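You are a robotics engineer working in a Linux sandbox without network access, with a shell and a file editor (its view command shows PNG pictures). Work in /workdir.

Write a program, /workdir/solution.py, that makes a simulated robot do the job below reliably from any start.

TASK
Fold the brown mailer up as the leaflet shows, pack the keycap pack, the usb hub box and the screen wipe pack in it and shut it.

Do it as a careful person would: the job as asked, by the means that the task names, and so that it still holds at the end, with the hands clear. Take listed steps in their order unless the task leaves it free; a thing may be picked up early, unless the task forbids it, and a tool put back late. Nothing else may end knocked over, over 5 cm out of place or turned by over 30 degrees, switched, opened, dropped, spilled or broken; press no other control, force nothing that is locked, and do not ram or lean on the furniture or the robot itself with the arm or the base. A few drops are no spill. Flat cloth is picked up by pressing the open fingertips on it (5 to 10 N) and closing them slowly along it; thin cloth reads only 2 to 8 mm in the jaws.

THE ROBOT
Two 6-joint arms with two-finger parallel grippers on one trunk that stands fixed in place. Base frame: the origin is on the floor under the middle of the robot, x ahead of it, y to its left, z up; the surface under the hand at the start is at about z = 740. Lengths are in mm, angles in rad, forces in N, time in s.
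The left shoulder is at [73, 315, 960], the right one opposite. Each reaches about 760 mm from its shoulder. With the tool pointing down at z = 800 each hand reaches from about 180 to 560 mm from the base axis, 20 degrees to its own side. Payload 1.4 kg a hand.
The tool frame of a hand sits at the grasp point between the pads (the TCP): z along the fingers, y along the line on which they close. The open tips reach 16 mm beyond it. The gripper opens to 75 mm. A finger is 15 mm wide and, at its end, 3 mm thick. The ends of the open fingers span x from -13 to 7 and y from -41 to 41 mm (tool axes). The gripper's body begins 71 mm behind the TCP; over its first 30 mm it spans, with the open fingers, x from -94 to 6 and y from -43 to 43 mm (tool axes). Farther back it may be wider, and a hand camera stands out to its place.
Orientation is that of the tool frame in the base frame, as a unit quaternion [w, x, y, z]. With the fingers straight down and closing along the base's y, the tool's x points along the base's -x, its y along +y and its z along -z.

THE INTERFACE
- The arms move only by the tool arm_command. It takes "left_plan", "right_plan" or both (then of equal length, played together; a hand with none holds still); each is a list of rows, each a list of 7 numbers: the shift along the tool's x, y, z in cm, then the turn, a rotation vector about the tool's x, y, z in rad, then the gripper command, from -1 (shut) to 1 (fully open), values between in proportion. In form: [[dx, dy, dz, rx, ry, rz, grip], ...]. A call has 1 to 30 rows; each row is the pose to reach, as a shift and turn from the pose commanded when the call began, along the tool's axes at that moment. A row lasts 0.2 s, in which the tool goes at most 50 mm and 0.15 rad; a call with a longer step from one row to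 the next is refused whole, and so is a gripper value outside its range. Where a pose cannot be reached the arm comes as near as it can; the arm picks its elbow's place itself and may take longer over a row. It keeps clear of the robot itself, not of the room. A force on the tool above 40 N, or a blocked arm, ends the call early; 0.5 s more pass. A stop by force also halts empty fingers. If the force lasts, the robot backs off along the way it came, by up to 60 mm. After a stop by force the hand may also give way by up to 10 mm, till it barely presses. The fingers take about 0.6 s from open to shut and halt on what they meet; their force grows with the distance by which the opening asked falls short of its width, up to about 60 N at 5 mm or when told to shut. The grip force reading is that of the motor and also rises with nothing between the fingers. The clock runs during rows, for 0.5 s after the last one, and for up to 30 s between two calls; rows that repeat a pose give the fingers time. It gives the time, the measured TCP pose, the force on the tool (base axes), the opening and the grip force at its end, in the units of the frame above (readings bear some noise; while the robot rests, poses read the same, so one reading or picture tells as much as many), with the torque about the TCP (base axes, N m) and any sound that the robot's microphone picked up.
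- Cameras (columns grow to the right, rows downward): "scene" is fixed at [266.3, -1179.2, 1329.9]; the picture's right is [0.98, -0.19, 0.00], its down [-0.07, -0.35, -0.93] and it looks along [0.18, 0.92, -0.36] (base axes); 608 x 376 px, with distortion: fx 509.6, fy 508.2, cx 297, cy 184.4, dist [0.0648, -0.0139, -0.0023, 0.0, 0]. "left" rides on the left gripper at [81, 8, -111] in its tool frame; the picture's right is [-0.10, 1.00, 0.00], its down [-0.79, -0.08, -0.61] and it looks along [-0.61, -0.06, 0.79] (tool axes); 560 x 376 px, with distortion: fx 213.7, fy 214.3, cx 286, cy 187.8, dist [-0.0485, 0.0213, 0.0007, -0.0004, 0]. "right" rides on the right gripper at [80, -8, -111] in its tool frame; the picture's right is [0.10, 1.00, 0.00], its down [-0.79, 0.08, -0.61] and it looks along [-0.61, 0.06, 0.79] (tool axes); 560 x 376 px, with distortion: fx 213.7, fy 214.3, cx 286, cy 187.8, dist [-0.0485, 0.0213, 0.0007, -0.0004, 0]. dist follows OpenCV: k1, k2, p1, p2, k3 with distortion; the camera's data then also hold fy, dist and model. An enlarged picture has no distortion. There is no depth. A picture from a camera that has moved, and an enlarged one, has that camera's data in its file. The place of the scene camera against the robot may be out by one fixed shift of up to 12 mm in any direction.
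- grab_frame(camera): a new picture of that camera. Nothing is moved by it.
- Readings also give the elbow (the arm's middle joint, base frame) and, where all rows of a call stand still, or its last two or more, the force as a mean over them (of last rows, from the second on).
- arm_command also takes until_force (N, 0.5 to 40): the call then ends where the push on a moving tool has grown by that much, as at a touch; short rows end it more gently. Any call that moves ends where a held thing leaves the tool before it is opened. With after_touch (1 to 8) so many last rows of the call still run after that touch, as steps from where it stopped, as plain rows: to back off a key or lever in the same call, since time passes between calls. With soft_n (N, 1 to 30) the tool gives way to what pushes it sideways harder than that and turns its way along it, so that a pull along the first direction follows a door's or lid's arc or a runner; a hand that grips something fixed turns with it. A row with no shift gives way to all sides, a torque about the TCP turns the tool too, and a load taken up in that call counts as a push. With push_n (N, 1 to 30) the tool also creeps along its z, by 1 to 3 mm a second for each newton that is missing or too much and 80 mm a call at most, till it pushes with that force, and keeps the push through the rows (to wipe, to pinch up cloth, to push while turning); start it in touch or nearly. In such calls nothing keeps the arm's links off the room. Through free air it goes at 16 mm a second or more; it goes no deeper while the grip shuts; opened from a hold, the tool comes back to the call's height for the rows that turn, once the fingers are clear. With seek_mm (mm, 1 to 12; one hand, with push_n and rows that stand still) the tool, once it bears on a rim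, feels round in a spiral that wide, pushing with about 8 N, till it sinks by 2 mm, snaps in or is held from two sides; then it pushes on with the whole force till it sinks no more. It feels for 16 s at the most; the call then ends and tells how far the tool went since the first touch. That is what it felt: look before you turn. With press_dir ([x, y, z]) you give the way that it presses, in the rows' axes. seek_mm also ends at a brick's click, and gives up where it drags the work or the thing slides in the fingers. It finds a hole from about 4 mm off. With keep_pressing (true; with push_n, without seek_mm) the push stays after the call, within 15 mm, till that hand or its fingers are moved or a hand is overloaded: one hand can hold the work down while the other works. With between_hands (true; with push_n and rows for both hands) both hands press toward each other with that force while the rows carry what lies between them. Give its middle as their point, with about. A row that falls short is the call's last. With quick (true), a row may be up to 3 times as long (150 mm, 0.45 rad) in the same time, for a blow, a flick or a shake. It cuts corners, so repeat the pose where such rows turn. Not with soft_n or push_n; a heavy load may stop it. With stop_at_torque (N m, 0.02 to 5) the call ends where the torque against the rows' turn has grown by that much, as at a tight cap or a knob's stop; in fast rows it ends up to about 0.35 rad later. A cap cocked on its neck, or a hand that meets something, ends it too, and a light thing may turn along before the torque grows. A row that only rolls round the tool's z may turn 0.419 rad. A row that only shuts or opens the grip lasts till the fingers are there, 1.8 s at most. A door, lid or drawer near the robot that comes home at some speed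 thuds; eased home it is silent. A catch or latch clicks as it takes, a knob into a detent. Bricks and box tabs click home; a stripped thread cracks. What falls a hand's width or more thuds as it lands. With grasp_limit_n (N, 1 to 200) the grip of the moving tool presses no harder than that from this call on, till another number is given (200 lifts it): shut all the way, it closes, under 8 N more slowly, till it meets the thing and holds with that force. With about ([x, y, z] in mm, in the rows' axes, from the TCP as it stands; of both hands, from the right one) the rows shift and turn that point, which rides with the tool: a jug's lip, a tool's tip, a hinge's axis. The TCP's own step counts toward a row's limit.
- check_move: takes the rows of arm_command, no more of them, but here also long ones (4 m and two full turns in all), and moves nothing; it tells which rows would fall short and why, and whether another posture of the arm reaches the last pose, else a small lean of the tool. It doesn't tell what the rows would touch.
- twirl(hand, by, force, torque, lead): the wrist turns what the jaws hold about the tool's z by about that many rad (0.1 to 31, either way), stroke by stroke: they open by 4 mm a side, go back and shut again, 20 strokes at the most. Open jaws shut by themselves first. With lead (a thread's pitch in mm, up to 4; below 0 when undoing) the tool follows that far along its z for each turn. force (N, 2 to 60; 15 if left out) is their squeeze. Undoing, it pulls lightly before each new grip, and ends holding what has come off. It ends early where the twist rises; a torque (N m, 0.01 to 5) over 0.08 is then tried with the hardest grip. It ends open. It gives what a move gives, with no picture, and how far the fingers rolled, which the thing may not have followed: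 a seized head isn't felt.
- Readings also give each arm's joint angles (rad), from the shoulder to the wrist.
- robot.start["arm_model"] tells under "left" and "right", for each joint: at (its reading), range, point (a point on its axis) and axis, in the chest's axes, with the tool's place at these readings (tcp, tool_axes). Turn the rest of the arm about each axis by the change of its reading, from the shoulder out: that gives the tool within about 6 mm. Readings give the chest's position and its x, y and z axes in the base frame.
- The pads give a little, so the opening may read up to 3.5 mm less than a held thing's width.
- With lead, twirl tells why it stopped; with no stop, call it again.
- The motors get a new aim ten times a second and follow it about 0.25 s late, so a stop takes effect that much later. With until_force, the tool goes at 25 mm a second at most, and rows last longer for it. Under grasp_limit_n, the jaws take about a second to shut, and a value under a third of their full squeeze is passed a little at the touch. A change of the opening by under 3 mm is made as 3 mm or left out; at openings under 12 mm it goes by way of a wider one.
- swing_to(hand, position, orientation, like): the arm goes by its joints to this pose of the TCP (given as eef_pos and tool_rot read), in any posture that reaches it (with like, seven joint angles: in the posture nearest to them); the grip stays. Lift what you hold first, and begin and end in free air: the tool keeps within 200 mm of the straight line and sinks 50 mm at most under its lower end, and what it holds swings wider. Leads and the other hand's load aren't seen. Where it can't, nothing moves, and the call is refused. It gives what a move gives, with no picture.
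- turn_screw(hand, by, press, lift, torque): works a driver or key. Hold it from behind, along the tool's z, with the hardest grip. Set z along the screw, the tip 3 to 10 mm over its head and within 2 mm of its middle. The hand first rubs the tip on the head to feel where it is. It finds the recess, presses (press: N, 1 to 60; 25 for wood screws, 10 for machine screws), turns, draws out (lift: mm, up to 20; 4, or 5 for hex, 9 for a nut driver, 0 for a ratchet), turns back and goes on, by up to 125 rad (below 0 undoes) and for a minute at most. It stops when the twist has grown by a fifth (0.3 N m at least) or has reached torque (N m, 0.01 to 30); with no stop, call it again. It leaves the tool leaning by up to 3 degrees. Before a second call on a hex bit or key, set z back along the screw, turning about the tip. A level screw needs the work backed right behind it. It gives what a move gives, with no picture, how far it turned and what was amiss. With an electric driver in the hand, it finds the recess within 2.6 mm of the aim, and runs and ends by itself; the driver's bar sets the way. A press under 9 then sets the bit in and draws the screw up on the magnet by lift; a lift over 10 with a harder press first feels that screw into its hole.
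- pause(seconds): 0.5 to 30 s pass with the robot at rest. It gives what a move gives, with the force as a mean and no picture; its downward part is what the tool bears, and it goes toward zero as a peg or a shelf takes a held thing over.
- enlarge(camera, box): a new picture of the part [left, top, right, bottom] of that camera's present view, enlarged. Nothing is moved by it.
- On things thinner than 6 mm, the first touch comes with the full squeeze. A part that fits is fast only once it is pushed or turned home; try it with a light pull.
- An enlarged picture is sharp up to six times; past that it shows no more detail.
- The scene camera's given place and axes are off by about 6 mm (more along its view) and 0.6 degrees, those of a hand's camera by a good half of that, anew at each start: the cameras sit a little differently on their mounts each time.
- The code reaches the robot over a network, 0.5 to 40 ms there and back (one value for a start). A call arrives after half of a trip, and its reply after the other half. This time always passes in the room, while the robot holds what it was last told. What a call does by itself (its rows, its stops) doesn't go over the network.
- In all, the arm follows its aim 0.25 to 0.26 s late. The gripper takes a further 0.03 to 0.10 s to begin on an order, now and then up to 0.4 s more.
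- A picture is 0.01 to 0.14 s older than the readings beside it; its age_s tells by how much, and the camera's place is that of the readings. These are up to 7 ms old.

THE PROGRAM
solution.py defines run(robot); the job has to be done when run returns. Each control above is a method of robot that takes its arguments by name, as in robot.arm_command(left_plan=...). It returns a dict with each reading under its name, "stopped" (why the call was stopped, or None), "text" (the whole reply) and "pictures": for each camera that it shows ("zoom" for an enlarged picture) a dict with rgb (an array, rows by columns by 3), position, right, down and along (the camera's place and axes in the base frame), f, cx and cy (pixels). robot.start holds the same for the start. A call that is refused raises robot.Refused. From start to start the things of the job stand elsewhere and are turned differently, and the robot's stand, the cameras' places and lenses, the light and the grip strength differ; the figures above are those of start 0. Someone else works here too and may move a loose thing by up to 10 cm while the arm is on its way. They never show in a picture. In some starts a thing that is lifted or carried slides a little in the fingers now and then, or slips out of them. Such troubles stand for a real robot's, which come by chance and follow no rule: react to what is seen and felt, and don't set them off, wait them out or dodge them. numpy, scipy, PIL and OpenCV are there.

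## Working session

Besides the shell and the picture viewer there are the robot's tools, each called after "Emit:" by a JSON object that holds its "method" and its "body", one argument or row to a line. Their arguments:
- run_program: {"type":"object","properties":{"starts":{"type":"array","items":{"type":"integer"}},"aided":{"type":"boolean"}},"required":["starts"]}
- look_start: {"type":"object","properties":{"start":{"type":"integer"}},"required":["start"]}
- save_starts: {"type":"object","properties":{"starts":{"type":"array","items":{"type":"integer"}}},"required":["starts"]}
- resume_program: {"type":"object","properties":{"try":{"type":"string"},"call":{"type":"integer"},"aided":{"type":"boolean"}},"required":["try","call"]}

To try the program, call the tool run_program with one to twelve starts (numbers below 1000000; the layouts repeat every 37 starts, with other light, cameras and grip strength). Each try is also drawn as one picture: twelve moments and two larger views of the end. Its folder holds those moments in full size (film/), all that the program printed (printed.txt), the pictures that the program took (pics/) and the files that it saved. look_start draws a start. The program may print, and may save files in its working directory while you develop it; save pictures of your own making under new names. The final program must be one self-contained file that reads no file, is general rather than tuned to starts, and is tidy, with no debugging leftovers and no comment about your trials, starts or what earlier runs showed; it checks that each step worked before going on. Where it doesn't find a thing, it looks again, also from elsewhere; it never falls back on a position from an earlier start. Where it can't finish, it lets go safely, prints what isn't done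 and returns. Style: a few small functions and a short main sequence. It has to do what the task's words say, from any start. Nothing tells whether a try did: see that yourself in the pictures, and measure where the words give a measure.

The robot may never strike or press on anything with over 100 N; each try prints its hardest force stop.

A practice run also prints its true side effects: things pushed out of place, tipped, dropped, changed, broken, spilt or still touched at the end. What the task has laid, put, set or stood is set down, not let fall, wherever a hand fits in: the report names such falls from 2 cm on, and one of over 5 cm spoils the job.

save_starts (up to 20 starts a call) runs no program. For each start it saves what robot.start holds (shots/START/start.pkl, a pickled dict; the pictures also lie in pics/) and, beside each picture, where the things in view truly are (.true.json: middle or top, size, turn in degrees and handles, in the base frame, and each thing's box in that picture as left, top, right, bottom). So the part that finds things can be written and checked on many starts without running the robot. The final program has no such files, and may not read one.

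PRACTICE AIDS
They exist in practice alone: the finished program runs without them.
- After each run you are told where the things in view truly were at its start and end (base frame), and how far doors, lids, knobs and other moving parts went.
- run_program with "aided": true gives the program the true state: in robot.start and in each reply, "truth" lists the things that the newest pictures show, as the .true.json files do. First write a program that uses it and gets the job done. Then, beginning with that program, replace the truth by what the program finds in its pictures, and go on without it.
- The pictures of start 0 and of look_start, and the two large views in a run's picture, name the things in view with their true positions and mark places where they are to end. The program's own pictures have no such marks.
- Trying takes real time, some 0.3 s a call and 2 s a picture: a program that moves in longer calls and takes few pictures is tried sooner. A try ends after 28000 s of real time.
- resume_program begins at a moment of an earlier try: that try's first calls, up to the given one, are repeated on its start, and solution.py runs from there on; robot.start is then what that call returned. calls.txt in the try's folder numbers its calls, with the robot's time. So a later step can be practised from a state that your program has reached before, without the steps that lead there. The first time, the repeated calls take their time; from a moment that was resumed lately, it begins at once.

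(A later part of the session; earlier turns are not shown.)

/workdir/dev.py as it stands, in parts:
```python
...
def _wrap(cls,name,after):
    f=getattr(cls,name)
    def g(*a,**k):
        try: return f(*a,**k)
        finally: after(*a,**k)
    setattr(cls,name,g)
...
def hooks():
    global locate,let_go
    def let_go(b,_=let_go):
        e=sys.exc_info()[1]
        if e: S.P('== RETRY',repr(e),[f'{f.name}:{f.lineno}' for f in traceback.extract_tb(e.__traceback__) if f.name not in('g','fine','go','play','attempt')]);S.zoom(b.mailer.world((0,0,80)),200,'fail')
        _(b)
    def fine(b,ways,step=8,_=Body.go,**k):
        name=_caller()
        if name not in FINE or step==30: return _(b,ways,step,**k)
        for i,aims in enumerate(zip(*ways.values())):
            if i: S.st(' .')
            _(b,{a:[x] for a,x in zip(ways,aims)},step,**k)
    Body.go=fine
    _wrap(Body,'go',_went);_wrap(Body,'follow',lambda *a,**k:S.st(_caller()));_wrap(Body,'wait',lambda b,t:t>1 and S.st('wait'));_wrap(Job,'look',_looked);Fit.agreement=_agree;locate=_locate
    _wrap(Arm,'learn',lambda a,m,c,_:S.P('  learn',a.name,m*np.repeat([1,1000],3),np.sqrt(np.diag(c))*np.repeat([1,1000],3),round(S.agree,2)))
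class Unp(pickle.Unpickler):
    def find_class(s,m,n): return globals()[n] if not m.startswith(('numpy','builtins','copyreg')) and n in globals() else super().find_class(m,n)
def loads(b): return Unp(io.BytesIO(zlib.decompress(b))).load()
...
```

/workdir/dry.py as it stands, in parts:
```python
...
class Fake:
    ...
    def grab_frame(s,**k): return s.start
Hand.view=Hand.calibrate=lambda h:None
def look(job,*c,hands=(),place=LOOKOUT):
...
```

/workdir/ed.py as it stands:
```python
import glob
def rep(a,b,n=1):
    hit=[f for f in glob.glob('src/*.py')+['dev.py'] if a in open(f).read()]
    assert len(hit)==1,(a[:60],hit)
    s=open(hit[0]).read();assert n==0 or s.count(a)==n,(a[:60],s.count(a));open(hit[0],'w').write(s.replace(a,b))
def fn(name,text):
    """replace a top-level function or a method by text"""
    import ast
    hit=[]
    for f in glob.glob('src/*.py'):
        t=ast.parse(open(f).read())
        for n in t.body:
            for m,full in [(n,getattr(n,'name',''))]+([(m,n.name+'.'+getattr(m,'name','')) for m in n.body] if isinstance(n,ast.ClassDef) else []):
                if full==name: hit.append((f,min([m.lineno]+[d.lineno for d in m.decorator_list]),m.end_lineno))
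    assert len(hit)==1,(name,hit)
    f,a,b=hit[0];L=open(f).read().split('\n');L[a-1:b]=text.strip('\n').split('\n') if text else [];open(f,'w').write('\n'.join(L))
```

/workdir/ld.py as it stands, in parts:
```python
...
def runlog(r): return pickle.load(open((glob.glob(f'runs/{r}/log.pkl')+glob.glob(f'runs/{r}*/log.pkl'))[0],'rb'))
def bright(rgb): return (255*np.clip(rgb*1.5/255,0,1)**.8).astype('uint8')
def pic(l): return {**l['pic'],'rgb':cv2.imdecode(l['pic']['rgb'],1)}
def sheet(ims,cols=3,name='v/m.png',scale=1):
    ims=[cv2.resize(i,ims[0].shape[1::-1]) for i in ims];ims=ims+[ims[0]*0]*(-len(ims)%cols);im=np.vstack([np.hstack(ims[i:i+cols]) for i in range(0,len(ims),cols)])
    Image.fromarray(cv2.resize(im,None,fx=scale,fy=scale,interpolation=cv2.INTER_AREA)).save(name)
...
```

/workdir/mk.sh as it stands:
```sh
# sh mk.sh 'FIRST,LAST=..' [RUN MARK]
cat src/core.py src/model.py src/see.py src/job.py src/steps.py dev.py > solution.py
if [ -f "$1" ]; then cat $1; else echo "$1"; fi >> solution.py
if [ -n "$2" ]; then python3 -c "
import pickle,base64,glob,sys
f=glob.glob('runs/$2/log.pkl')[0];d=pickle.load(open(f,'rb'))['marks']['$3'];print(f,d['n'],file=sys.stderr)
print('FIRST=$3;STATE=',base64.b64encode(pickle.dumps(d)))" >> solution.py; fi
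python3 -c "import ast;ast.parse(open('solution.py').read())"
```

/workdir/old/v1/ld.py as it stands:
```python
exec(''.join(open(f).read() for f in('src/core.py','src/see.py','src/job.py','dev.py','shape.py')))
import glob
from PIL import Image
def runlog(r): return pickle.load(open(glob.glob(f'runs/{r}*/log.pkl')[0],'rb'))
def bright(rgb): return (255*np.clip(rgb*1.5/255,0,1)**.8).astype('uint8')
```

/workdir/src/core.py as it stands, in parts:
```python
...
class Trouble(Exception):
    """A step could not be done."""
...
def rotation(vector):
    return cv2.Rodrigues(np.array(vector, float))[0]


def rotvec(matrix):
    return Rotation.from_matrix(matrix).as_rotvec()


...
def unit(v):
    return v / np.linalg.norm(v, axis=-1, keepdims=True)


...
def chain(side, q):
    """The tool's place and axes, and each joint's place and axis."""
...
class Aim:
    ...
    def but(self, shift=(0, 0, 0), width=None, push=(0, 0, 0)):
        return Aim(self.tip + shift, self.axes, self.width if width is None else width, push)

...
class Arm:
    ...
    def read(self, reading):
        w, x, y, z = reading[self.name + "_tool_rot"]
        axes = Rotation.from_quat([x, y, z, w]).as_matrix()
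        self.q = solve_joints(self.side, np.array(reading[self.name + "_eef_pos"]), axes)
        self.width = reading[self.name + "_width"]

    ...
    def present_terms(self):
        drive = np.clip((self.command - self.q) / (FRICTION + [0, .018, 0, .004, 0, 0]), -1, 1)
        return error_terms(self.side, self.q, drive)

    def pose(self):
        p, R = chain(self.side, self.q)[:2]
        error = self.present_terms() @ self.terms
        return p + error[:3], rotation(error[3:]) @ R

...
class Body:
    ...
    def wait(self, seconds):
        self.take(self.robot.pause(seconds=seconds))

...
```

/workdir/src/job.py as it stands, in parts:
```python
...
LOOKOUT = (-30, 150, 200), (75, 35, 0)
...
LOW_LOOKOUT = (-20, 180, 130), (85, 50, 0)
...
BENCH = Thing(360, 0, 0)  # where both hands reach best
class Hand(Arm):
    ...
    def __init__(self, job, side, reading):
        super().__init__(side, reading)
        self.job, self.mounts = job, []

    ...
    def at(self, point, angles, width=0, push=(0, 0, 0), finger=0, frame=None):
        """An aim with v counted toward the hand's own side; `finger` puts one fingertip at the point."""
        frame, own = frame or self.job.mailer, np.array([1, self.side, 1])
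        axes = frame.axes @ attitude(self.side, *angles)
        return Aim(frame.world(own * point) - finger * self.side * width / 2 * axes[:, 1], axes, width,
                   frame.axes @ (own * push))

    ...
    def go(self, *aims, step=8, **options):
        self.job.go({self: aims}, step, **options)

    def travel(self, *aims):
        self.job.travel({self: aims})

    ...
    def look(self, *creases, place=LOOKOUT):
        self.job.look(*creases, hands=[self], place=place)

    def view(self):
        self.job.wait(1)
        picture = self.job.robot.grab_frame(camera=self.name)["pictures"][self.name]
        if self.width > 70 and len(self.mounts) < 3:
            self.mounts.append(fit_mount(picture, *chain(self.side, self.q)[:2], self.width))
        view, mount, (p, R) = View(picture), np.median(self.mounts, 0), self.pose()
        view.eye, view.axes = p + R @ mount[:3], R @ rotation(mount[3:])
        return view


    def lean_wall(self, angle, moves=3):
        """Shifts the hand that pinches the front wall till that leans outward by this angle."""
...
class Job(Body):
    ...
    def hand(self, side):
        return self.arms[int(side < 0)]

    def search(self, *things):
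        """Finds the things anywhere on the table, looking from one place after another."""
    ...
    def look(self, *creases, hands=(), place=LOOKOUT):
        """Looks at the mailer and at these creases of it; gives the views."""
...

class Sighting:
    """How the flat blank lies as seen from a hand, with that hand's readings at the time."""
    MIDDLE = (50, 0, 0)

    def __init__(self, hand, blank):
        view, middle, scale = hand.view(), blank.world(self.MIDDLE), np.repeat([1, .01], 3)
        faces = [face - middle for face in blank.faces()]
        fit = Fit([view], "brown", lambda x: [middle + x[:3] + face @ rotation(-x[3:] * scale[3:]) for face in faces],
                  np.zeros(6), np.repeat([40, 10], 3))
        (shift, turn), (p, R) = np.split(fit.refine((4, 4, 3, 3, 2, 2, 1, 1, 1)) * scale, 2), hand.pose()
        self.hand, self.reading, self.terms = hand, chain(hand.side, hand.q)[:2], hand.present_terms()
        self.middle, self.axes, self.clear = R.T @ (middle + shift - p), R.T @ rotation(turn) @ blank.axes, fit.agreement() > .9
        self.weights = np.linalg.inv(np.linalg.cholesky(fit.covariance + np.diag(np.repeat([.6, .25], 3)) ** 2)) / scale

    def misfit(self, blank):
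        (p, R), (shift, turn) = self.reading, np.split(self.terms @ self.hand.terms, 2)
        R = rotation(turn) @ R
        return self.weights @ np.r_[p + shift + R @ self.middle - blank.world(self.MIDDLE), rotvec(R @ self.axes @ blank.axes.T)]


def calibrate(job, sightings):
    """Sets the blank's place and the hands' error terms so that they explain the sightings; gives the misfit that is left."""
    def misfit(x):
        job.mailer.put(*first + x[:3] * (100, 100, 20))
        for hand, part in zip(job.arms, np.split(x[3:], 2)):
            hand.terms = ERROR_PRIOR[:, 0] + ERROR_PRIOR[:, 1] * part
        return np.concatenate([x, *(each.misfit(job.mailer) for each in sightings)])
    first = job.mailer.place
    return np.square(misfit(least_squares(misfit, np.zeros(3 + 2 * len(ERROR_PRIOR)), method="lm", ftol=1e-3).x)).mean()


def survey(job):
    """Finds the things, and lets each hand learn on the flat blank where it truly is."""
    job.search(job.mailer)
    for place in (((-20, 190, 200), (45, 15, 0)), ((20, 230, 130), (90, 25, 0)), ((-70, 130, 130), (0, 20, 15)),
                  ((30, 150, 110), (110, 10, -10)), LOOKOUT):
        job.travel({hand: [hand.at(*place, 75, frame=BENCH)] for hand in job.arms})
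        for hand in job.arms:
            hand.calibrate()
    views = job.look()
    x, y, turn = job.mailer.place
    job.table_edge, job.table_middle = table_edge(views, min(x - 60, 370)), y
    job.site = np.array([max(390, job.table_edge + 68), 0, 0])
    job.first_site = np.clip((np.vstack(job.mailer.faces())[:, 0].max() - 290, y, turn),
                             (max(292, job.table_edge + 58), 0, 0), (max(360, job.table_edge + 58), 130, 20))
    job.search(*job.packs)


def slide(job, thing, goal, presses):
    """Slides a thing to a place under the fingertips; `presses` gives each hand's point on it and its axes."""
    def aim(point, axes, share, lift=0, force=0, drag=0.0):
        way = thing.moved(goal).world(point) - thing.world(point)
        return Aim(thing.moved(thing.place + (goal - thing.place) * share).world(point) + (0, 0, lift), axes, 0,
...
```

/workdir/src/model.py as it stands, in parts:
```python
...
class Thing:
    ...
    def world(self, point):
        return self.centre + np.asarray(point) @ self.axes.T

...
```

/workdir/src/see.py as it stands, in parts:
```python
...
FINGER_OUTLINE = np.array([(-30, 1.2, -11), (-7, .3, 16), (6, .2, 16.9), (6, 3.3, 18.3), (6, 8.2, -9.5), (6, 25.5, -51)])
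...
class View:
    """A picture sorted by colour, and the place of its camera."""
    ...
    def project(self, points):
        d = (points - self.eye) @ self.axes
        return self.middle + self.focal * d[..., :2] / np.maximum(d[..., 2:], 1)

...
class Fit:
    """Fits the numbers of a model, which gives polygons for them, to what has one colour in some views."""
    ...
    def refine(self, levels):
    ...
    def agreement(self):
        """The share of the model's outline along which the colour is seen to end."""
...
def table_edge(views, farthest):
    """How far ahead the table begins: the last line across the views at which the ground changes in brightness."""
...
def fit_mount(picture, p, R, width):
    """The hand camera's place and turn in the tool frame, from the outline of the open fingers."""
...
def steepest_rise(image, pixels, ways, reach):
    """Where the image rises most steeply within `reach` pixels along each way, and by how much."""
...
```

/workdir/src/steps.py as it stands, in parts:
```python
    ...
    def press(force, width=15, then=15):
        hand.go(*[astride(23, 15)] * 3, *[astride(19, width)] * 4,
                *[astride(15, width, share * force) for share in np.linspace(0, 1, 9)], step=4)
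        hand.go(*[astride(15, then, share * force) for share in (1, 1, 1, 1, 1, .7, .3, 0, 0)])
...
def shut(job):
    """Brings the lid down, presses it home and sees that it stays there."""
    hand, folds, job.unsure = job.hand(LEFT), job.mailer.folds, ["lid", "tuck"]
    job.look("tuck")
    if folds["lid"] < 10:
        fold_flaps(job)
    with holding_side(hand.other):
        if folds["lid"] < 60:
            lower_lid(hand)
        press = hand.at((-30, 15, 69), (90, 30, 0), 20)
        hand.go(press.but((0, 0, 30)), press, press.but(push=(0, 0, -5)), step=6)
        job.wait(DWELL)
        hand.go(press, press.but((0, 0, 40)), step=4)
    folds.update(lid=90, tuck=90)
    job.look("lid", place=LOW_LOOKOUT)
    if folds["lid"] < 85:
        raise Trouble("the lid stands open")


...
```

```bash
cd /workdir; cat > y4.py <<'EOF'
exec(open('ld.py').read())
D={**pickle.load(open('v/sight0.pkl','rb')),**pickle.load(open('v/sight1.pkl','rb'))}
M={}
for st,d in sorted(D.items()):
    L=runlog(d['run']);o=[]
    for l in L['log'][:26]:
        if l['cam'] not in('left','right'): continue
        b=loads(l['state']);h=b.hand(1 if l['cam']=='left' else -1)
        if h.width>70: M.setdefault((st,h.side),[]).append((l['pic'],*chain(h.side,h.q)[:2],h.width))
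pickle.dump(M,open('v/mounts.pkl','wb'))
EOF
python3 y4.py; cat > y5.py <<'EOF'
exec(open('ld.py').read())
M=pickle.load(open('v/mounts.pkl','rb'));K=np.repeat([1,1000],3);A=[];N=[];t=time.time()
for k,v in M.items():
    r=np.array([fit_mount(pic({'pic':p}),*a) for p,*a in v]);m=np.median(r,0);e=(r-m)*K;A+=list(e)
    p,P,R,_=v[0];w=View(pic({'pic':p}));N.append(np.r_[m[:3]-R.T@(w.eye-P),rotvec(rotation(m[3:])@(R.T@w.axes).T)]*K)
    for i,x in enumerate(e):
        if abs(x[:3]).max()>1.5 or abs(x[3:]).max()>10: print(k,i,x)
A=np.array(A);N=np.array(N);print(len(A),A.std(0),np.median(abs(A),0),(time.time()-t)/len(A));print(N.mean(0),N.std(0),abs(N).max(0));print(N[-2:])
EOF
python3 y5.py
```

```text
(7, -1) 6 [  0.7   1.7  -0.1   2.6 -10.9   6.9]
(9, 1) 1 [ 0.3  1.6 -0.1  2.3 -9.4  7.1]
(10, 1) 0 [ -5.3  -4.6   9.1   0.4  10.1 -12.7]
(10, 1) 1 [ -5.2  -4.4   9.1   0.    8.4 -11.9]
(10, 1) 2 [ -5.3  -4.3   9.    1.8   8.5 -12. ]
(10, 1) 3 [ 15.2  10.7 -27.5  -2.   -6.1  15. ]
(10, 1) 5 [ 2.7  1.6 -4.  -2.5 -2.   0. ]
(10, 1) 6 [  9.2   7.8 -18.5   0.7  -5.   22. ]
(11, 1) 1 [  0.5   2.5   0.    4.2 -15.6   9.9]
(11, -1) 4 [  0.8   1.6  -0.2   1.7 -11.    6.7]
(17, 1) 0 [  0.6  -1.7  -0.  -10.    3.3  -8.6]
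(17, 1) 5 [  0.1   2.1  -0.1   5.1 -11.3   9.1]
(18, -1) 4 [  0.2  -2.3   0.  -11.5   5.5 -12. ]
(21, 1) 6 [  0.3   3.9  -0.4   8.9 -21.5  16.8]
(27, 1) 5 [ 0.5 -1.7 -0.1 -9.   6.2 -7.5]
(31, -1) 6 [  0.8   1.5  -0.3   2.3 -10.7   6.6]
(33, -1) 6 [  0.6   1.7   0.    2.7 -11.    7.4]
(34, -1) 6 [ -0.1 -12.2   0.1 -56.4  40.7 -58.6]
(39, 1) 1 [  0.5   1.9  -0.2   2.8 -12.4   8. ]
(43, 1) 2 [-0.6  1.1 -0.4 10.1 -2.8  2.5]
(43, 1) 5 [-0.1 -1.5  0.  -3.2  8.3 -6.1]
(72, -1) 3 [  0.3  -1.8   0.2 -10.    2.9  -8.7]
(1118, 1) 0 [  -0.8   23.8   -0.1   65.6 -125.   103.7]
721 [0.8 1.2 1.4 3.6 5.3 4.9] [0.1 0.1 0.1 0.6 0.6 0.5] 0.04691066027679655
[-0.2 -0.5  0.2 -1.6  1.4  0.1] [2.5 2.  3.5 3.6 3.7 3.3] [ 5.8  5.8  8.8 10.4 11.6 12.4]
[[ 3.1 -2.3  1.9  2.1  1.3  1. ]
 [-5.7 -2.4  3.4 -4.5  2.3  2.4]]
```

```bash
cd /workdir; cat > y6.py <<'EOF'
exec(open('ld.py').read())
M=pickle.load(open('v/mounts.pkl','rb'));ims=[]
for k,i in eval(sys.argv[1]):
    p,P,R,w=M[k][i];v=View(pic({'pic':p}));m=fit_mount(pic({'pic':p}),P,R,w);print(m*np.repeat([1,1000],3),m[:3]-R.T@(v.eye-P))
    im=cv2.resize(bright(np.stack([v.grey]*3,2)),None,fx=2,fy=2)
    for (e,a),c in (((R.T@(v.eye-P),R.T@v.axes),(255,0,0)),((m[:3],rotation(m[3:])),(0,255,0))):
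        v.eye,v.axes=e,a
        for s in(1,-1): cv2.polylines(im,[np.int32(v.project((FINGER_OUTLINE+[0,w/2,0])*[1,s,1])*2+1)],False,c,1)
    ims.append(im[260:660,220:980])
sheet(ims,2)
EOF
python3 y6.py '[((10,1),0),((10,1),3),((1118,1),0),((34,-1),6)]'
```

```text
[  70.7    1.6  -99.4 -498.6 -548.6 1600.1] [-10.1  -8.   10.6]
[  91.2   16.9 -136.  -501.  -564.8 1627.8] [ 10.5   7.7 -26. ]
[  83.1   30.6 -108.2 -428.6 -673.6 1705.7] [ 2.3 21.5  1.8]
[  77.5  -22.7 -111.6 -591.7 -437.5 1354.1] [ -3.1 -14.6  -0.7]
```

View /workdir/v/m.png

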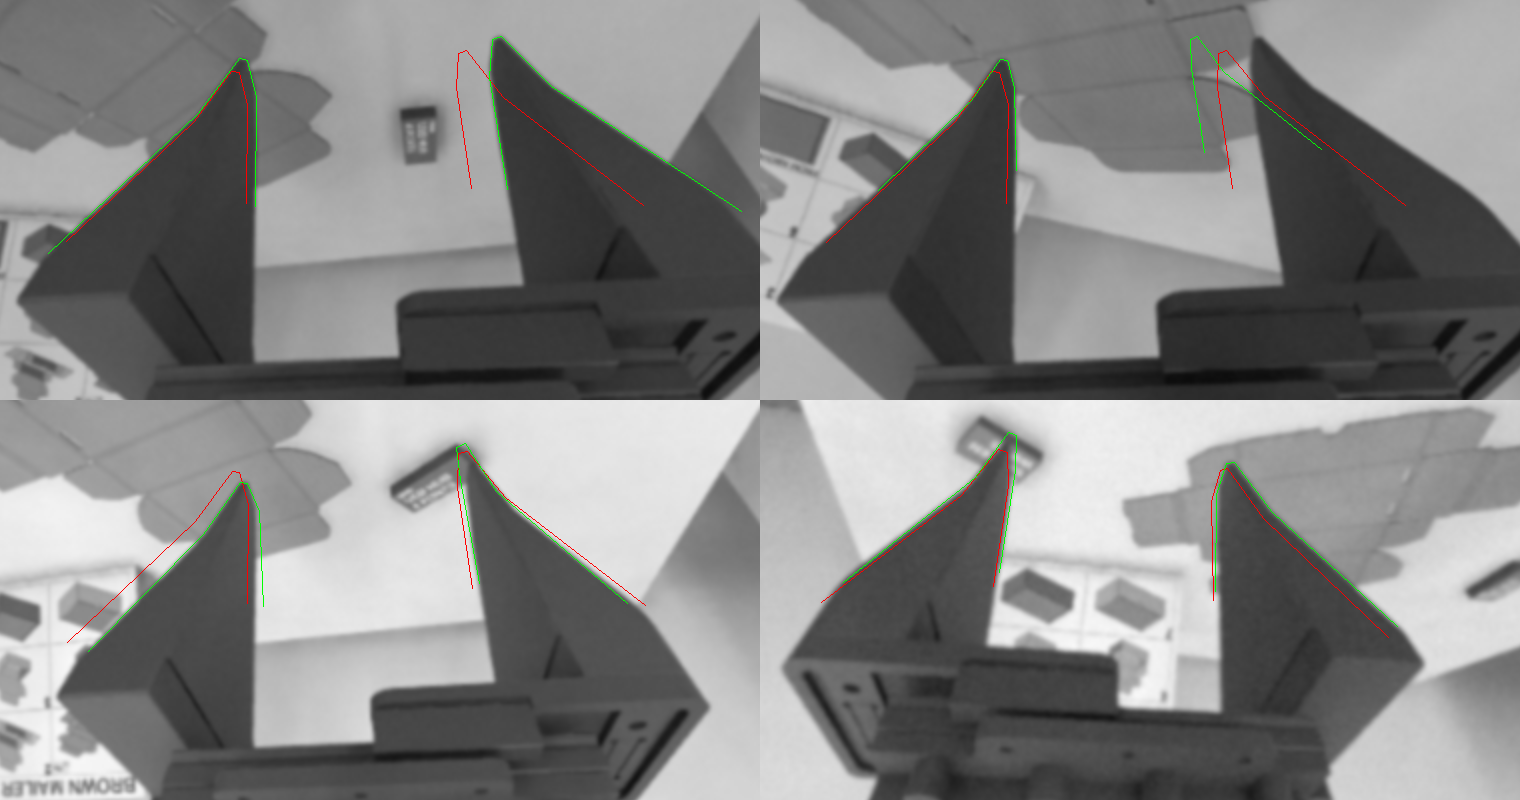

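```bash
cd /workdir; cat > e.py <<'EOF'
from ed import *
fn('fit_mount', '''
def fit_mount(view, grey, p, R, width):
    """The hand camera's place and axes in the tool frame, from the outline of the open fingers in a grey picture."""
    view, eye, axes = copy.copy(view), R.T @ (view.eye - p), R.T @ view.axes
    outline = FINGER_OUTLINE + [0, width / 2, 0]
    shares = [np.linspace(*s) for s in ((.1, .8, 6), (.15, .7, 5), (.4, .6, 5), (.15, .85, 8), (.1, .7, 10))]
    rim = np.array([(a + (b - a) * s, unit(b - a)) for a, b, some in zip(outline, outline[1:], shares) for s in some])
    points, along = np.vstack([rim, rim * [1, -1, 1]]).transpose(1, 0, 2)

    def pixels(nudge, where=points):
        view.eye, view.axes = eye + nudge[:3], rotation(nudge[3:] / 200) @ axes
        return view.project(where)

    def misfit(nudge):
        gaps, usual = ((pixels(nudge) - found) * out).sum(1)[rise > 6], max(.5, reach / 5)
        return np.r_[usual * np.arcsinh(gaps / usual), nudge / np.repeat([10, 4.7], 3) * 2 * usual]
    nudge = np.zeros(6)
    for reach in (28, 16, 10, 6, 3, 2):
        out = unit((pixels(nudge, points + along / 5) - pixels(nudge))[:, ::-1] * np.repeat([(1, -1), (-1, 1)], len(rim), 0))
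        found, rise = steepest_rise(np.log(grey + 8) * 50 if reach > 2 else grey, pixels(nudge), out, reach)
        nudge = least_squares(misfit, nudge).x
    return eye + nudge[:3], rotation(nudge[3:] / 200) @ axes
''')
fn('Hand.view', '''
    def view(self):
        """A new picture. The first few with open fingers, laid over each other, also tell how the camera is mounted."""
        self.job.wait(1)
        view, (p, R) = View(self.job.robot.grab_frame(camera=self.name)["pictures"][self.name]), self.pose()
        if self.width > 73 and len(self.greys) < 6:
            self.greys.append(view.grey)
            self.mount = fit_mount(view, np.mean(self.greys, 0), *chain(self.side, self.q)[:2], self.width)
        view.eye, view.axes = p + R @ self.mount[0], R @ self.mount[1]
        return view
''')
rep("self.job, self.mounts = job, []", "self.job, self.greys, self.mount = job, [], None")
EOF
python3 e.py; cat > y5.py <<'EOF'
exec(open('ld.py').read())
M=pickle.load(open('v/mounts.pkl','rb'));K=np.repeat([1,1000],3);A=[];N=[];t=time.time();O=[]
g={};exec(open('old/v8/core.py').read()+open('old/v8/model.py').read()+open('old/v8/see.py').read(),g)
for k,v in M.items():
    V=[View(pic({'pic':p})) for p,*a in v]
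    def f(ix):
        e,a=fit_mount(V[ix[-1]],np.mean([V[i].grey for i in ix],0),*v[ix[-1]][1:]);return np.r_[e,rotvec(a)]
    m=f(range(6));r=np.array([f([i]) for i in range(len(v))]);e=(r-m)*K;A+=list(e)
    O.append((m-np.median([g['fit_mount'](pic({'pic':p}),*a) for p,*a in v[:3]],0))*K)
    p,P,R,_=v[0];w=V[0];N.append(np.r_[m[:3]-R.T@(w.eye-P),rotvec(rotation(m[3:])@(R.T@w.axes).T)]*K)
    for i,x in enumerate(e):
        if abs(x[:3]).max()>2 or abs(x[3:]).max()>13: print(k,i,x)
np.set_printoptions(precision=2)
A=np.array(A);N=np.array(N);O=np.array(O);print(len(A),A.std(0),np.median(abs(A),0),(time.time()-t)/len(A));print(N.mean(0),N.std(0),abs(N).max(0));print('vs old',O.mean(0),O.std(0),abs(O).max(0));print(sorted(set(round(x[3],1) for v in M.values() for x in v)))
EOF
python3 y5.py
```

```text
(11, 1) 1 [  0.4   2.1  -0.    3.5 -13.1   8.7]
(21, 1) 6 [  0.5   3.   -0.4   5.  -17.4  12.8]
721 [0.15 0.36 0.14 1.66 1.92 1.57] [0.08 0.15 0.08 0.76 0.82 0.64] 0.06188157362018643
[-0.21 -0.61  0.34 -1.64  1.09 -0.14] [2.71 2.05 3.72 3.45 3.66 3.07] [10.06  7.81 10.64  9.7  10.54  7.09]
vs old [ 0.05 -0.02  0.07 -0.41 -0.28 -0.19] [0.06 0.19 0.05 1.06 1.04 0.78] [0.28 0.53 0.17 3.36 3.15 1.98]
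[72.0, 72.2, 72.5, 73.0, 73.1, 73.2, 73.3, 73.4, 73.5, 73.6, 73.7, 73.8, 73.9, 74.0, 74.1, 74.2, 74.8, 74.9, 75.0, 75.1]
```

```bash
cd /workdir; cat > e.py <<'EOF'
from ed import *
rep("self.width > 73 and len(self.greys) < 6","self.width > 70 and len(self.greys) < 6")
fn('Sighting','''
class Sighting:
    """How the flat blank lies as seen from a hand's camera, with that hand's readings at the time."""
    MIDDLE = (50, 0, 0)

    def __init__(self, hand, blank):
        view, middle, scale = hand.view(), blank.world(self.MIDDLE), np.repeat([1, .01], 3)
        faces = [face - middle for face in blank.faces()]
        fit = Fit([view], "brown", lambda x: [middle + x[:3] + face @ rotation(x[3:] * scale[3:]).T for face in faces],
                  np.zeros(6), np.repeat([40, 10], 3))
        shift, turn = np.split(fit.refine((4, 4, 3, 3, 2, 2, 1, 1, 1)) * scale, 2)
        self.middle, self.axes = view.axes.T @ (middle + shift - view.eye), view.axes.T @ rotation(turn) @ blank.axes
        self.hand, self.reading, self.terms = hand, chain(hand.side, hand.q)[:2], hand.present_terms()
        self.weights = np.linalg.inv(np.linalg.cholesky(fit.covariance + np.diag(np.repeat([.6, .25], 3)) ** 2)) / scale
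        self.is_clear = fit.agreement() > .9

    def misfit(self, blank):
        (p, R), (eye, axes), (shift, turn) = self.reading, self.hand.mount, np.split(self.terms @ self.hand.terms, 2)
        R = rotation(turn) @ R
        return self.weights @ np.r_[p + shift + R @ (eye + axes @ self.middle) - blank.world(self.MIDDLE),
                                    rotvec(R @ axes @ self.axes @ blank.axes.T)]
''')
fn('survey','')
rep('''method="lm", ftol=1e-3).x)).mean()

''','''method="lm", ftol=1e-3).x)).mean()


def survey(job):
    """Finds the things, and lets each hand learn on the flat blank where it truly is."""
    job.search(job.mailer)
    sightings = []
    for place in (((-20, 190, 200), (45, 15, 0)), ((20, 230, 130), (90, 25, 0)), ((-70, 130, 130), (0, 20, 15)),
                  ((30, 150, 110), (110, 10, -10)), LOOKOUT):
        job.travel({hand: [hand.at(*place, 75, frame=BENCH)] for hand in job.arms})
        sightings += [Sighting(hand, job.mailer) for hand in job.arms]
        if calibrate(job, [each for each in sightings if each.is_clear]) > 2.5:
            raise Trouble("the views of the mailer do not agree")
    views = job.look()
    x, y, turn = job.mailer.place
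    job.table_edge, job.table_middle = table_edge(views, min(x - 60, 370)), y
    job.site = np.array([max(390, job.table_edge + 68), 0, 0])
    job.first_site = np.clip((np.vstack(job.mailer.faces())[:, 0].max() - 290, y, turn),
                             (max(292, job.table_edge + 58), 0, 0), (max(360, job.table_edge + 58), 130, 20))
    job.search(*job.packs)


# ------------------------------------------------------------ making room
''')
rep('''        hand.go(press, press.but((0, 0, 40)), step=4)
''','''        hand.go(press, press.but((0, 0, 40), 46), step=4)
        hand.travel(hand.at(*LOW_LOOKOUT, 46))
''')
rep('''    _wrap(Arm,'learn',lambda a,m,c,_:S.P('  learn',a.name,m*np.repeat([1,1000],3),np.sqrt(np.diag(c))*np.repeat([1,1000],3),round(S.agree,2)))
''','''    def calibrate(b,ss,_=calibrate): c=_(b,ss);S.P('  learn',len(ss),f'{c:.2f}',b.mailer.place);return c
''')
rep("global locate,let_go","global locate,let_go,calibrate")
import re
for f in glob.glob('src/*.py'):
    s=open(f).read();t=re.sub(r'\n\n\n\n+','\n\n\n',s);t=re.sub(r'\n\n\n(    (def |@))',r'\n\n\1',t);t=re.sub(r'(# -----.*)\n\n\n',r'\1\n\n',t);open(f,'w').write(t)
EOF
python3 e.py; diff old/v8/job.py src/job.py | grep -c .; sed -n '/the survey/,/^def slide/p' src/job.py | grep -n -B2 -A3 "making room"; sh mk.sh 'LAST=16'; ls shots | wc -l; ls shots/0 shots/0/pics
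```

```text
79
53-
54-
55:# ------------------------------------------------------------ making room
56-
57-def slide(job, thing, goal, presses):
37
shots/0:
pics
start.pkl

shots/0/pics:
000_left.json
000_left.png
000_left.true.json
000_right.json
000_right.png
000_right.true.json
000_scene.json
000_scene.png
000_scene.true.json
```

Emit:
{"method": "run_program", "body": {
  "starts": [1118,2011,2004,2029,2009,1999],
  "aided": true
}}

```text
start 1118: the program ran to its end; ended at 1209 s after 605 calls; force stops 0; side effects: none; picture: runs/109_start1118/film.png
truly, at the start (base frame, mm): brown mailer middle [329.0, 48.0, 741.0], turned -79.0 degrees; keycap pack middle [270.0, 400.0, 749.0], turned -84.0 degrees; brown mailer inside top [333.0, 49.0, 743.0], turned -79.0 degrees; usb hub box middle [512.0, 308.0, 749.0], turned 122.0 degrees; screen wipe pack middle [261.0, -370.0, 748.0], turned -110.0 degrees; brown mailer right front ear middle [265.0, -81.0, 741.0], turned to -0.0 degrees (shut 90.0, open 0.0); brown mailer left inner wall middle [293.0, 239.0, 741.0], turned to 0.0 degrees (shut 90.0, open 0.0); brown mailer right outer wall middle [352.0, -75.0, 741.0], turned to -0.0 degrees (shut 90.0, open 0.0); brown mailer left wall top middle [300.0, 205.0, 741.0], turned to 0.0 degrees (shut 90.0, open 0.0); brown mailer front wall middle [243.0, 32.0, 741.0], turned to 0.0 degrees (shut 90.0, open 0.0); brown mailer right wall top middle [358.0, -109.0, 741.0], turned to 0.0 degrees (shut 90.0, open 0.0); brown mailer left outer wall middle [306.0, 171.0, 741.0], turned to -0.0 degrees (shut 90.0, open 0.0); brown mailer right inner wall middle [365.0, -143.0, 741.0], turned to 0.0 degrees (shut 90.0, open 0.0); brown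 mailer left back ear middle [393.0, 177.0, 741.0], turned to 0.0 degrees (shut 90.0, open 0.0); brown mailer right back ear middle [435.0, -49.0, 741.0], turned to 0.0 degrees (shut 90.0, open 0.0); brown mailer left front ear middle [223.0, 145.0, 741.0], turned to -0.0 degrees (shut 90.0, open 0.0)
truly, at the end (base frame, mm): brown mailer middle [403.0, 4.0, 741.0], turned -89.0 degrees; brown mailer right wall top middle [403.0, -86.0, 805.0], turned to 90.0 degrees (shut 90.0, open 0.0); brown mailer left wall top middle [402.0, 94.0, 805.0], turned to 89.8 degrees (shut 90.0, open 0.0); brown mailer right outer wall middle [403.0, -90.0, 773.0], turned to 89.6 degrees (shut 90.0, open 0.0); brown mailer left outer wall middle [402.0, 97.0, 773.0], turned to 89.6 degrees (shut 90.0, open 0.0); brown mailer right inner wall middle [403.0, -83.0, 774.0], turned to 89.3 degrees (shut 90.0, open 0.0); brown mailer left inner wall middle [402.0, 90.0, 774.0], turned to 89.5 degrees (shut 90.0, open 0.0); brown mailer lid middle [403.0, 4.0, 802.0], turned to 91.5 degrees (shut 90.0, open 0.0); brown mailer front wall middle [346.0, 3.0, 773.0], turned to 89.5 degrees (shut 90.0, open 0.0); leaflet middle [686.0, -328.0, 873.0], turned -91.0 degrees
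truly, parts that move: brown mailer right front ear turns from 90 (shut) to 0 (open) degrees: -0 at the start, -12.4 to 143.3 on the way, 89.5 at the end; brown mailer left inner wall turns from 90 (shut) to 0 (open) degrees: 0 at the start, 0 to 105.2 on the way, 89.5 at the end; brown mailer right outer wall turns from 90 (shut) to 0 (open) degrees: -0 at the start, -0 to 90.4 on the way, 89.6 at the end; brown mailer left wall top turns from 90 (shut) to 0 (open) degrees: 0 at the start, 0 to 90.6 on the way, 89.8 at the end; brown mailer front wall turns from 90 (shut) to 0 (open) degrees: 0 at the start, 0 to 140.9 on the way, 89.5 at the end; brown mailer right wall top turns from 90 (shut) to 0 (open) degrees: 0 at the start, -0.3 to 91 on the way, 90 at the end; brown mailer left outer wall turns from 90 (shut) to 0 (open) degrees: -0 at the start, -0 to 90.4 on the way, 89.6 at the end; brown mailer right inner wall turns from 90 (shut) to 0 (open) degrees: 0 at the start, 0 to 103.4 on the way, 89.3 at the end

start 2011: the simulator could not run this start; take another

start 2004: the program did not end by itself; ended at 1086 s after 542 calls; force stops 0; side effects: none; picture: runs/109_start2004/film.png
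truly, at the start (base frame, mm): brown mailer middle [407.0, 160.0, 741.0], turned -91.0 degrees; keycap pack middle [463.0, 480.0, 749.0], turned 34.0 degrees; brown mailer inside top [411.0, 160.0, 743.0], turned -91.0 degrees; usb hub box middle [563.0, 423.0, 749.0], turned -76.0 degrees; screen wipe pack middle [529.0, -239.0, 748.0], turned -3.0 degrees; brown mailer right front ear middle [318.0, 47.0, 741.0], turned to -0.0 degrees (shut 90.0, open 0.0); brown mailer right wall top middle [404.0, 0.0, 741.0], turned to 0.0 degrees (shut 90.0, open 0.0); brown mailer right outer wall middle [404.0, 35.0, 741.0], turned to -0.0 degrees (shut 90.0, open 0.0); brown mailer right inner wall middle [403.0, -34.0, 741.0], turned to 0.0 degrees (shut 90.0, open 0.0); brown mailer front wall middle [319.0, 162.0, 741.0], turned to 0.0 degrees (shut 90.0, open 0.0); brown mailer right back ear middle [491.0, 43.0, 741.0], turned to 0.0 degrees (shut 90.0, open 0.0); brown mailer back wall middle [495.0, 158.0, 741.0], turned to -0.0 degrees (shut 90.0, open 0.0); brown mailer left front ear middle [322.0, 277.0, 741.0], turned to -0.0 degrees (shut 90.0, open 0.0); brown mailer left inner wall middle [411.0, 354.0, 741.0], turned to 0.0 degrees (shut 90.0, open 0.0); brown mailer left outer wall middle [409.0, 285.0, 741.0], turned to -0.0 degrees (shut 90.0, open 0.0); brown mailer right lid wing middle [580.0, 51.0, 741.0], turned to 0.0 degrees (shut 90.0, open 0.0)
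truly, at the end (base frame, mm): brown mailer middle [393.0, -3.0, 741.0], turned -90.0 degrees; keycap pack middle [463.0, 480.0, 749.0], turned 34.0 degrees; brown mailer inside top [397.0, -3.0, 743.0], turned -90.0 degrees; usb hub box middle [392.0, 2.0, 752.0], turned 1.0 degrees; screen wipe pack middle [402.0, -49.0, 751.0], turned 4.0 degrees; brown mailer left lid wing middle [440.0, 79.0, 864.0], turned to 91.4 degrees (shut 90.0, open 0.0); brown mailer right lid wing middle [440.0, -84.0, 864.0], turned to 91.2 degrees (shut 90.0, open 0.0); brown mailer left wall top middle [393.0, 88.0, 805.0], turned to 89.9 degrees (shut 90.0, open 0.0); brown mailer right wall top middle [393.0, -93.0, 805.0], turned to 89.7 degrees (shut 90.0, open 0.0); brown mailer tuck flap middle [454.0, -3.0, 929.0], turned to 64.1 degrees (shut 90.0, open 0.0); brown mailer left outer wall middle [393.0, 91.0, 773.0], turned to 89.6 degrees (shut 90.0, open 0.0); brown mailer left inner wall middle [393.0, 84.0, 774.0], turned to 89.4 degrees (shut 90.0, open 0.0); brown mailer right outer wall middle [393.0, -96.0, 773.0], turned to 89.6 degrees (shut 90.0, open 0.0); brown mailer right inner wall middle [393.0, -89.0, 774.0], turned to 89.7 degrees (shut 90.0, open 0.0); brown mailer lid middle [462.0, -3.0, 858.0], turned to -14.7 degrees (shut 90.0, open 0.0); brown mailer front wall middle [337.0, -2.0, 773.0], turned to 90.6 degrees (shut 90.0, open 0.0)
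truly, parts that move: brown mailer right front ear turns from 90 (shut) to 0 (open) degrees: -0 at the start, -16.9 to 146.7 on the way, 89.5 at the end; brown mailer right wall top turns from 90 (shut) to 0 (open) degrees: 0 at the start, -0.3 to 90.7 on the way, 89.7 at the end; brown mailer right outer wall turns from 90 (shut) to 0 (open) degrees: -0 at the start, -0.1 to 90.4 on the way, 89.6 at the end; brown mailer right inner wall turns from 90 (shut) to 0 (open) degrees: 0 at the start, 0 to 109.1 on the way, 89.7 at the end; brown mailer front wall turns from 90 (shut) to 0 (open) degrees: 0 at the start, 0 to 142.5 on the way, 90.6 at the end; brown mailer right back ear turns from 90 (shut) to 0 (open) degrees: 0 at the start, -14.3 to 144.1 on the way, 89.5 at the end; brown mailer back wall turns from 90 (shut) to 0 (open) degrees: -0 at the start, -0 to 91.3 on the way, 90.5 at the end; brown mailer left front ear turns from 90 (shut) to 0 (open) degrees: -0 at the start, -16.9 to 146.9 on the way, 89.5 at the end

start 2029: the program ran to its end; ended at 1221 s after 645 calls; force stops 0; side effects: none; picture: runs/109_start2029/film.png
truly, at the start (base frame, mm): brown mailer middle [413.0, 28.0, 741.0], turned -104.0 degrees; keycap pack middle [355.0, 322.0, 749.0], turned -61.0 degrees; brown mailer inside top [417.0, 27.0, 743.0], turned -104.0 degrees; usb hub box middle [489.0, 380.0, 749.0], turned -112.0 degrees; screen wipe pack middle [314.0, -271.0, 748.0], turned 34.0 degrees; brown mailer right front ear middle [301.0, -62.0, 741.0], turned to -0.0 degrees (shut 90.0, open 0.0); brown mailer front wall middle [328.0, 50.0, 741.0], turned to 0.0 degrees (shut 90.0, open 0.0); brown mailer right outer wall middle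 [382.0, -93.0, 741.0], turned to -0.0 degrees (shut 90.0, open 0.0); brown mailer right wall top middle [373.0, -127.0, 741.0], turned to 0.0 degrees (shut 90.0, open 0.0); brown mailer left front ear middle [358.0, 161.0, 741.0], turned to -0.0 degrees (shut 90.0, open 0.0); brown mailer right inner wall middle [365.0, -160.0, 741.0], turned to 0.0 degrees (shut 90.0, open 0.0); brown mailer left wall top middle [453.0, 183.0, 741.0], turned to 0.0 degrees (shut 90.0, open 0.0); brown mailer left inner wall middle [461.0, 216.0, 741.0], turned to 0.0 degrees (shut 90.0, open 0.0); brown mailer left outer wall middle [444.0, 149.0, 741.0], turned to -0.0 degrees (shut 90.0, open 0.0); brown mailer right back ear middle [468.0, -105.0, 741.0], turned to 0.0 degrees (shut 90.0, open 0.0); brown mailer back wall middle [499.0, 6.0, 741.0], turned to -0.0 degrees (shut 90.0, open 0.0)
truly, at the end (base frame, mm): brown mailer middle [392.0, 4.0, 741.0], turned -90.0 degrees; brown mailer left wall top middle [391.0, 94.0, 804.0], turned to 90.5 degrees (shut 90.0, open 0.0); brown mailer right wall top middle [392.0, -87.0, 805.0], turned to 89.7 degrees (shut 90.0, open 0.0); brown mailer left outer wall middle [391.0, 97.0, 773.0], turned to 89.6 degrees (shut 90.0, open 0.0); brown mailer right outer wall middle [392.0, -90.0, 773.0], turned to 89.6 degrees (shut 90.0, open 0.0); brown mailer left inner wall middle [391.0, 90.0, 773.0], turned to 88.9 degrees (shut 90.0, open 0.0); brown mailer right inner wall middle [392.0, -83.0, 774.0], turned to 89.6 degrees (shut 90.0, open 0.0); brown mailer lid middle [392.0, 4.0, 802.0], turned to 91.5 degrees (shut 90.0, open 0.0); brown mailer front wall middle [335.0, 3.0, 773.0], turned to 89.5 degrees (shut 90.0, open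 0.0); leaflet middle [750.0, -281.0, 873.0], turned -109.0 degrees
truly, parts that move: brown mailer right front ear turns from 90 (shut) to 0 (open) degrees: -0 at the start, -12.7 to 142.2 on the way, 89.5 at the end; brown mailer front wall turns from 90 (shut) to 0 (open) degrees: 0 at the start, 0 to 141 on the way, 89.5 at the end; brown mailer right outer wall turns from 90 (shut) to 0 (open) degrees: -0 at the start, -0 to 90.4 on the way, 89.6 at the end; brown mailer right wall top turns from 90 (shut) to 0 (open) degrees: 0 at the start, -0.3 to 90.6 on the way, 89.7 at the end; brown mailer left front ear turns from 90 (shut) to 0 (open) degrees: -0 at the start, -12.7 to 144.7 on the way, 89.5 at the end; brown mailer right inner wall turns from 90 (shut) to 0 (open) degrees: 0 at the start, 0 to 109.4 on the way, 89.6 at the end; brown mailer left wall top turns from 90 (shut) to 0 (open) degrees: 0 at the start, 0 to 90.7 on the way, 90.5 at the end; brown mailer left inner wall turns from 90 (shut) to 0 (open) degrees: 0 at the start, 0 to 105.2 on the way, 88.9 at the end

start 2009: the program ran to its end; ended at 1328 s after 681 calls; force stops 0; side effects: none; picture: runs/109_start2009/film.png
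truly, at the start (base frame, mm): brown mailer middle [367.0, 120.0, 741.0], turned -116.0 degrees; keycap pack middle [573.0, 384.0, 749.0], turned 118.0 degrees; brown mailer inside top [370.0, 119.0, 743.0], turned -116.0 degrees; usb hub box middle [390.0, 382.0, 749.0], turned 26.0 degrees; screen wipe pack middle [540.0, -187.0, 748.0], turned 28.0 degrees; brown mailer right wall top middle [296.0, -23.0, 741.0], turned to 0.0 degrees (shut 90.0, open 0.0); brown mailer right inner wall middle [281.0, -54.0, 741.0], turned to 0.0 degrees (shut 90.0, open 0.0); brown mailer right outer wall middle [312.0, 8.0, 741.0], turned to -0.0 degrees (shut 90.0, open 0.0); brown mailer right front ear middle [238.0, 55.0, 741.0], turned to -0.0 degrees (shut 90.0, open 0.0); brown mailer left front ear middle [340.0, 262.0, 741.0], turned to -0.0 degrees (shut 90.0, open 0.0); brown mailer right back ear middle [394.0, -21.0, 741.0], turned to 0.0 degrees (shut 90.0, open 0.0); brown mailer front wall middle [288.0, 159.0, 741.0], turned to 0.0 degrees (shut 90.0, open 0.0); brown mailer left outer wall middle [422.0, 233.0, 741.0], turned to -0.0 degrees (shut 90.0, open 0.0); brown mailer left wall top middle [437.0, 264.0, 741.0], turned to 0.0 degrees (shut 90.0, open 0.0); brown mailer left inner wall middle [452.0, 295.0, 741.0], turned to 0.0 degrees (shut 90.0, open 0.0); brown mailer back wall middle [446.0, 82.0, 741.0], turned to -0.0 degrees (shut 90.0, open 0.0)
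truly, at the end (base frame, mm): brown mailer middle [398.0, -3.0, 741.0], turned -91.0 degrees; keycap pack middle [405.0, 47.0, 752.0], turned 179.0 degrees; brown mailer inside top [402.0, -3.0, 743.0], turned -91.0 degrees; usb hub box middle [399.0, -6.0, 752.0], turned 1.0 degrees; brown mailer left wall top middle [399.0, 87.0, 805.0], turned to 90.1 degrees (shut 90.0, open 0.0); brown mailer right wall top middle [397.0, -93.0, 805.0], turned to 90.0 degrees (shut 90.0, open 0.0); brown mailer left outer wall middle [399.0, 91.0, 773.0], turned to 89.6 degrees (shut 90.0, open 0.0); brown mailer right outer wall middle [397.0, -97.0, 773.0], turned to 89.6 degrees (shut 90.0, open 0.0); brown mailer left front ear middle [367.0, 87.0, 772.0], turned to 89.5 degrees (shut 90.0, open 0.0); brown mailer right front ear middle [365.0, -93.0, 772.0], turned to 89.5 degrees (shut 90.0, open 0.0); brown mailer left lid wing middle [400.0, 79.0, 779.0], turned to 90.5 degrees (shut 90.0, open 0.0); brown mailer left inner wall middle [399.0, 83.0, 774.0], turned to 89.2 degrees (shut 90.0, open 0.0); brown mailer right lid wing middle [398.0, -85.0, 779.0], turned to 90.0 degrees (shut 90.0, open 0.0); brown mailer right inner wall middle [397.0, -89.0, 774.0], turned to 89.3 degrees (shut 90.0, open 0.0); brown mailer right back ear middle [428.0, -93.0, 771.0], turned to 89.5 degrees (shut 90.0, open 0.0); brown mailer left back ear middle [430.0, 87.0, 771.0], turned to 89.5 degrees (shut 90.0, open 0.0)
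truly, parts that move: brown mailer right wall top turns from 90 (shut) to 0 (open) degrees: 0 at the start, -0.2 to 90.7 on the way, 90 at the end; brown mailer right inner wall turns from 90 (shut) to 0 (open) degrees: 0 at the start, 0 to 106.5 on the way, 89.3 at the end; brown mailer right outer wall turns from 90 (shut) to 0 (open) degrees: -0 at the start, -0.1 to 90.4 on the way, 89.6 at the end; brown mailer right front ear turns from 90 (shut) to 0 (open) degrees: -0 at the start, -12 to 144.5 on the way, 89.5 at the end; brown mailer left front ear turns from 90 (shut) to 0 (open) degrees: -0 at the start, -12 to 145.9 on the way, 89.5 at the end; brown mailer right back ear turns from 90 (shut) to 0 (open) degrees: 0 at the start, -18.3 to 146.8 on the way, 89.5 at the end; brown mailer front wall turns from 90 (shut) to 0 (open) degrees: 0 at the start, 0 to 140.7 on the way, 89.5 at the end; brown mailer left outer wall turns from 90 (shut) to 0 (open) degrees: -0 at the start, -0 to 90.4 on the way, 89.6 at the end

start 1999: the program did not end by itself; ended at 894 s after 456 calls; force stops 0; side effects: parcel front is still touched; parcel left side is still touched; parcel left inner is still touched; parcel left roll is still touched; picture: runs/109_start1999/film.png
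truly, at the start (base frame, mm): brown mailer middle [352.0, 75.0, 741.0], turned -113.0 degrees; keycap pack middle [330.0, 350.0, 749.0], turned 110.0 degrees; brown mailer inside top [356.0, 73.0, 743.0], turned -113.0 degrees; usb hub box middle [564.0, 232.0, 749.0], turned -51.0 degrees; screen wipe pack middle [311.0, -206.0, 748.0], turned -58.0 degrees; brown mailer right wall top middle [290.0, -73.0, 741.0], turned to 0.0 degrees (shut 90.0, open 0.0); brown mailer right outer wall middle [304.0, -40.0, 741.0], turned to -0.0 degrees (shut 90.0, open 0.0); brown mailer right inner wall middle [277.0, -104.0, 741.0], turned to 0.0 degrees (shut 90.0, open 0.0); brown mailer right back ear middle [388.0, -65.0, 741.0], turned to 0.0 degrees (shut 90.0, open 0.0); brown mailer right front ear middle [228.0, 2.0, 741.0], turned to -0.0 degrees (shut 90.0, open 0.0); brown mailer right lid wing middle [473.0, -90.0, 741.0], turned to 0.0 degrees (shut 90.0, open 0.0); brown mailer left front ear middle [317.0, 214.0, 741.0], turned to -0.0 degrees (shut 90.0, open 0.0); brown mailer left outer wall middle [401.0, 190.0, 741.0], turned to -0.0 degrees (shut 90.0, open 0.0); brown mailer back wall middle [434.0, 40.0, 741.0], turned to -0.0 degrees (shut 90.0, open 0.0); brown mailer left wall top middle [415.0, 222.0, 741.0], turned to 0.0 degrees (shut 90.0, open 0.0); brown mailer left inner wall middle [428.0, 254.0, 741.0], turned to 0.0 degrees (shut 90.0, open 0.0)
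truly, at the end (base frame, mm): brown mailer middle [413.0, -1.0, 741.0], turned -91.0 degrees; keycap pack middle [343.0, 399.0, 749.0], turned 141.0 degrees; brown mailer inside top [417.0, -1.0, 743.0], turned -91.0 degrees; usb hub box middle [564.0, 324.0, 749.0], turned -7.0 degrees; screen wipe pack middle [344.0, -342.0, 748.0], turned 1.0 degrees; brown mailer left outer wall middle [415.0, 92.0, 773.0], turned to 90.2 degrees (shut 90.0, open 0.0); brown mailer left inner wall middle [415.0, 83.0, 776.0], turned to 105.1 degrees (shut 90.0, open 0.0); brown mailer left front ear middle [384.0, 89.0, 771.0], turned to 89.7 degrees (shut 90.0, open 0.0); brown mailer left back ear middle [447.0, 88.0, 772.0], turned to 89.7 degrees (shut 90.0, open 0.0); brown mailer left wall top middle [415.0, 88.0, 806.0], turned to 69.7 degrees (shut 90.0, open 0.0); brown mailer right front ear middle [380.0, -91.0, 771.0], turned to 89.5 degrees (shut 90.0, open 0.0); brown mailer right wall top middle [412.0, -92.0, 805.0], turned to 89.7 degrees (shut 90.0, open 0.0); brown mailer right inner wall middle [412.0, -88.0, 774.0], turned to 89.6 degrees (shut 90.0, open 0.0); brown mailer front wall middle [357.0, 0.0, 773.0], turned to 90.7 degrees (shut 90.0, open 0.0); brown mailer right outer wall middle [411.0, -95.0, 773.0], turned to 89.6 degrees (shut 90.0, open 0.0); brown mailer right back ear middle [444.0, -92.0, 772.0], turned to 89.5 degrees (shut 90.0, open 0.0)
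truly, parts that move: brown mailer right wall top turns from 90 (shut) to 0 (open) degrees: 0 at the start, -0.3 to 90.5 on the way, 89.7 at the end; brown mailer right outer wall turns from 90 (shut) to 0 (open) degrees: -0 at the start, -0 to 90.4 on the way, 89.6 at the end; brown mailer right inner wall turns from 90 (shut) to 0 (open) degrees: 0 at the start, 0 to 104.2 on the way, 89.6 at the end; brown mailer right back ear turns from 90 (shut) to 0 (open) degrees: 0 at the start, -17.1 to 147.2 on the way, 89.5 at the end; brown mailer right front ear turns from 90 (shut) to 0 (open) degrees: -0 at the start, -7.4 to 139.8 on the way, 89.5 at the end; brown mailer right lid wing turns from 90 (shut) to 0 (open) degrees: 0 at the start, -1.4 to 0 on the way, -1.4 at the end; brown mailer left front ear turns from 90 (shut) to 0 (open) degrees: -0 at the start, -7.4 to 145 on the way, 89.7 at the end; brown mailer left outer wall turns from 90 (shut) to 0 (open) degrees: -0 at the start, -0 to 90.4 on the way, 90.2 at the end
```

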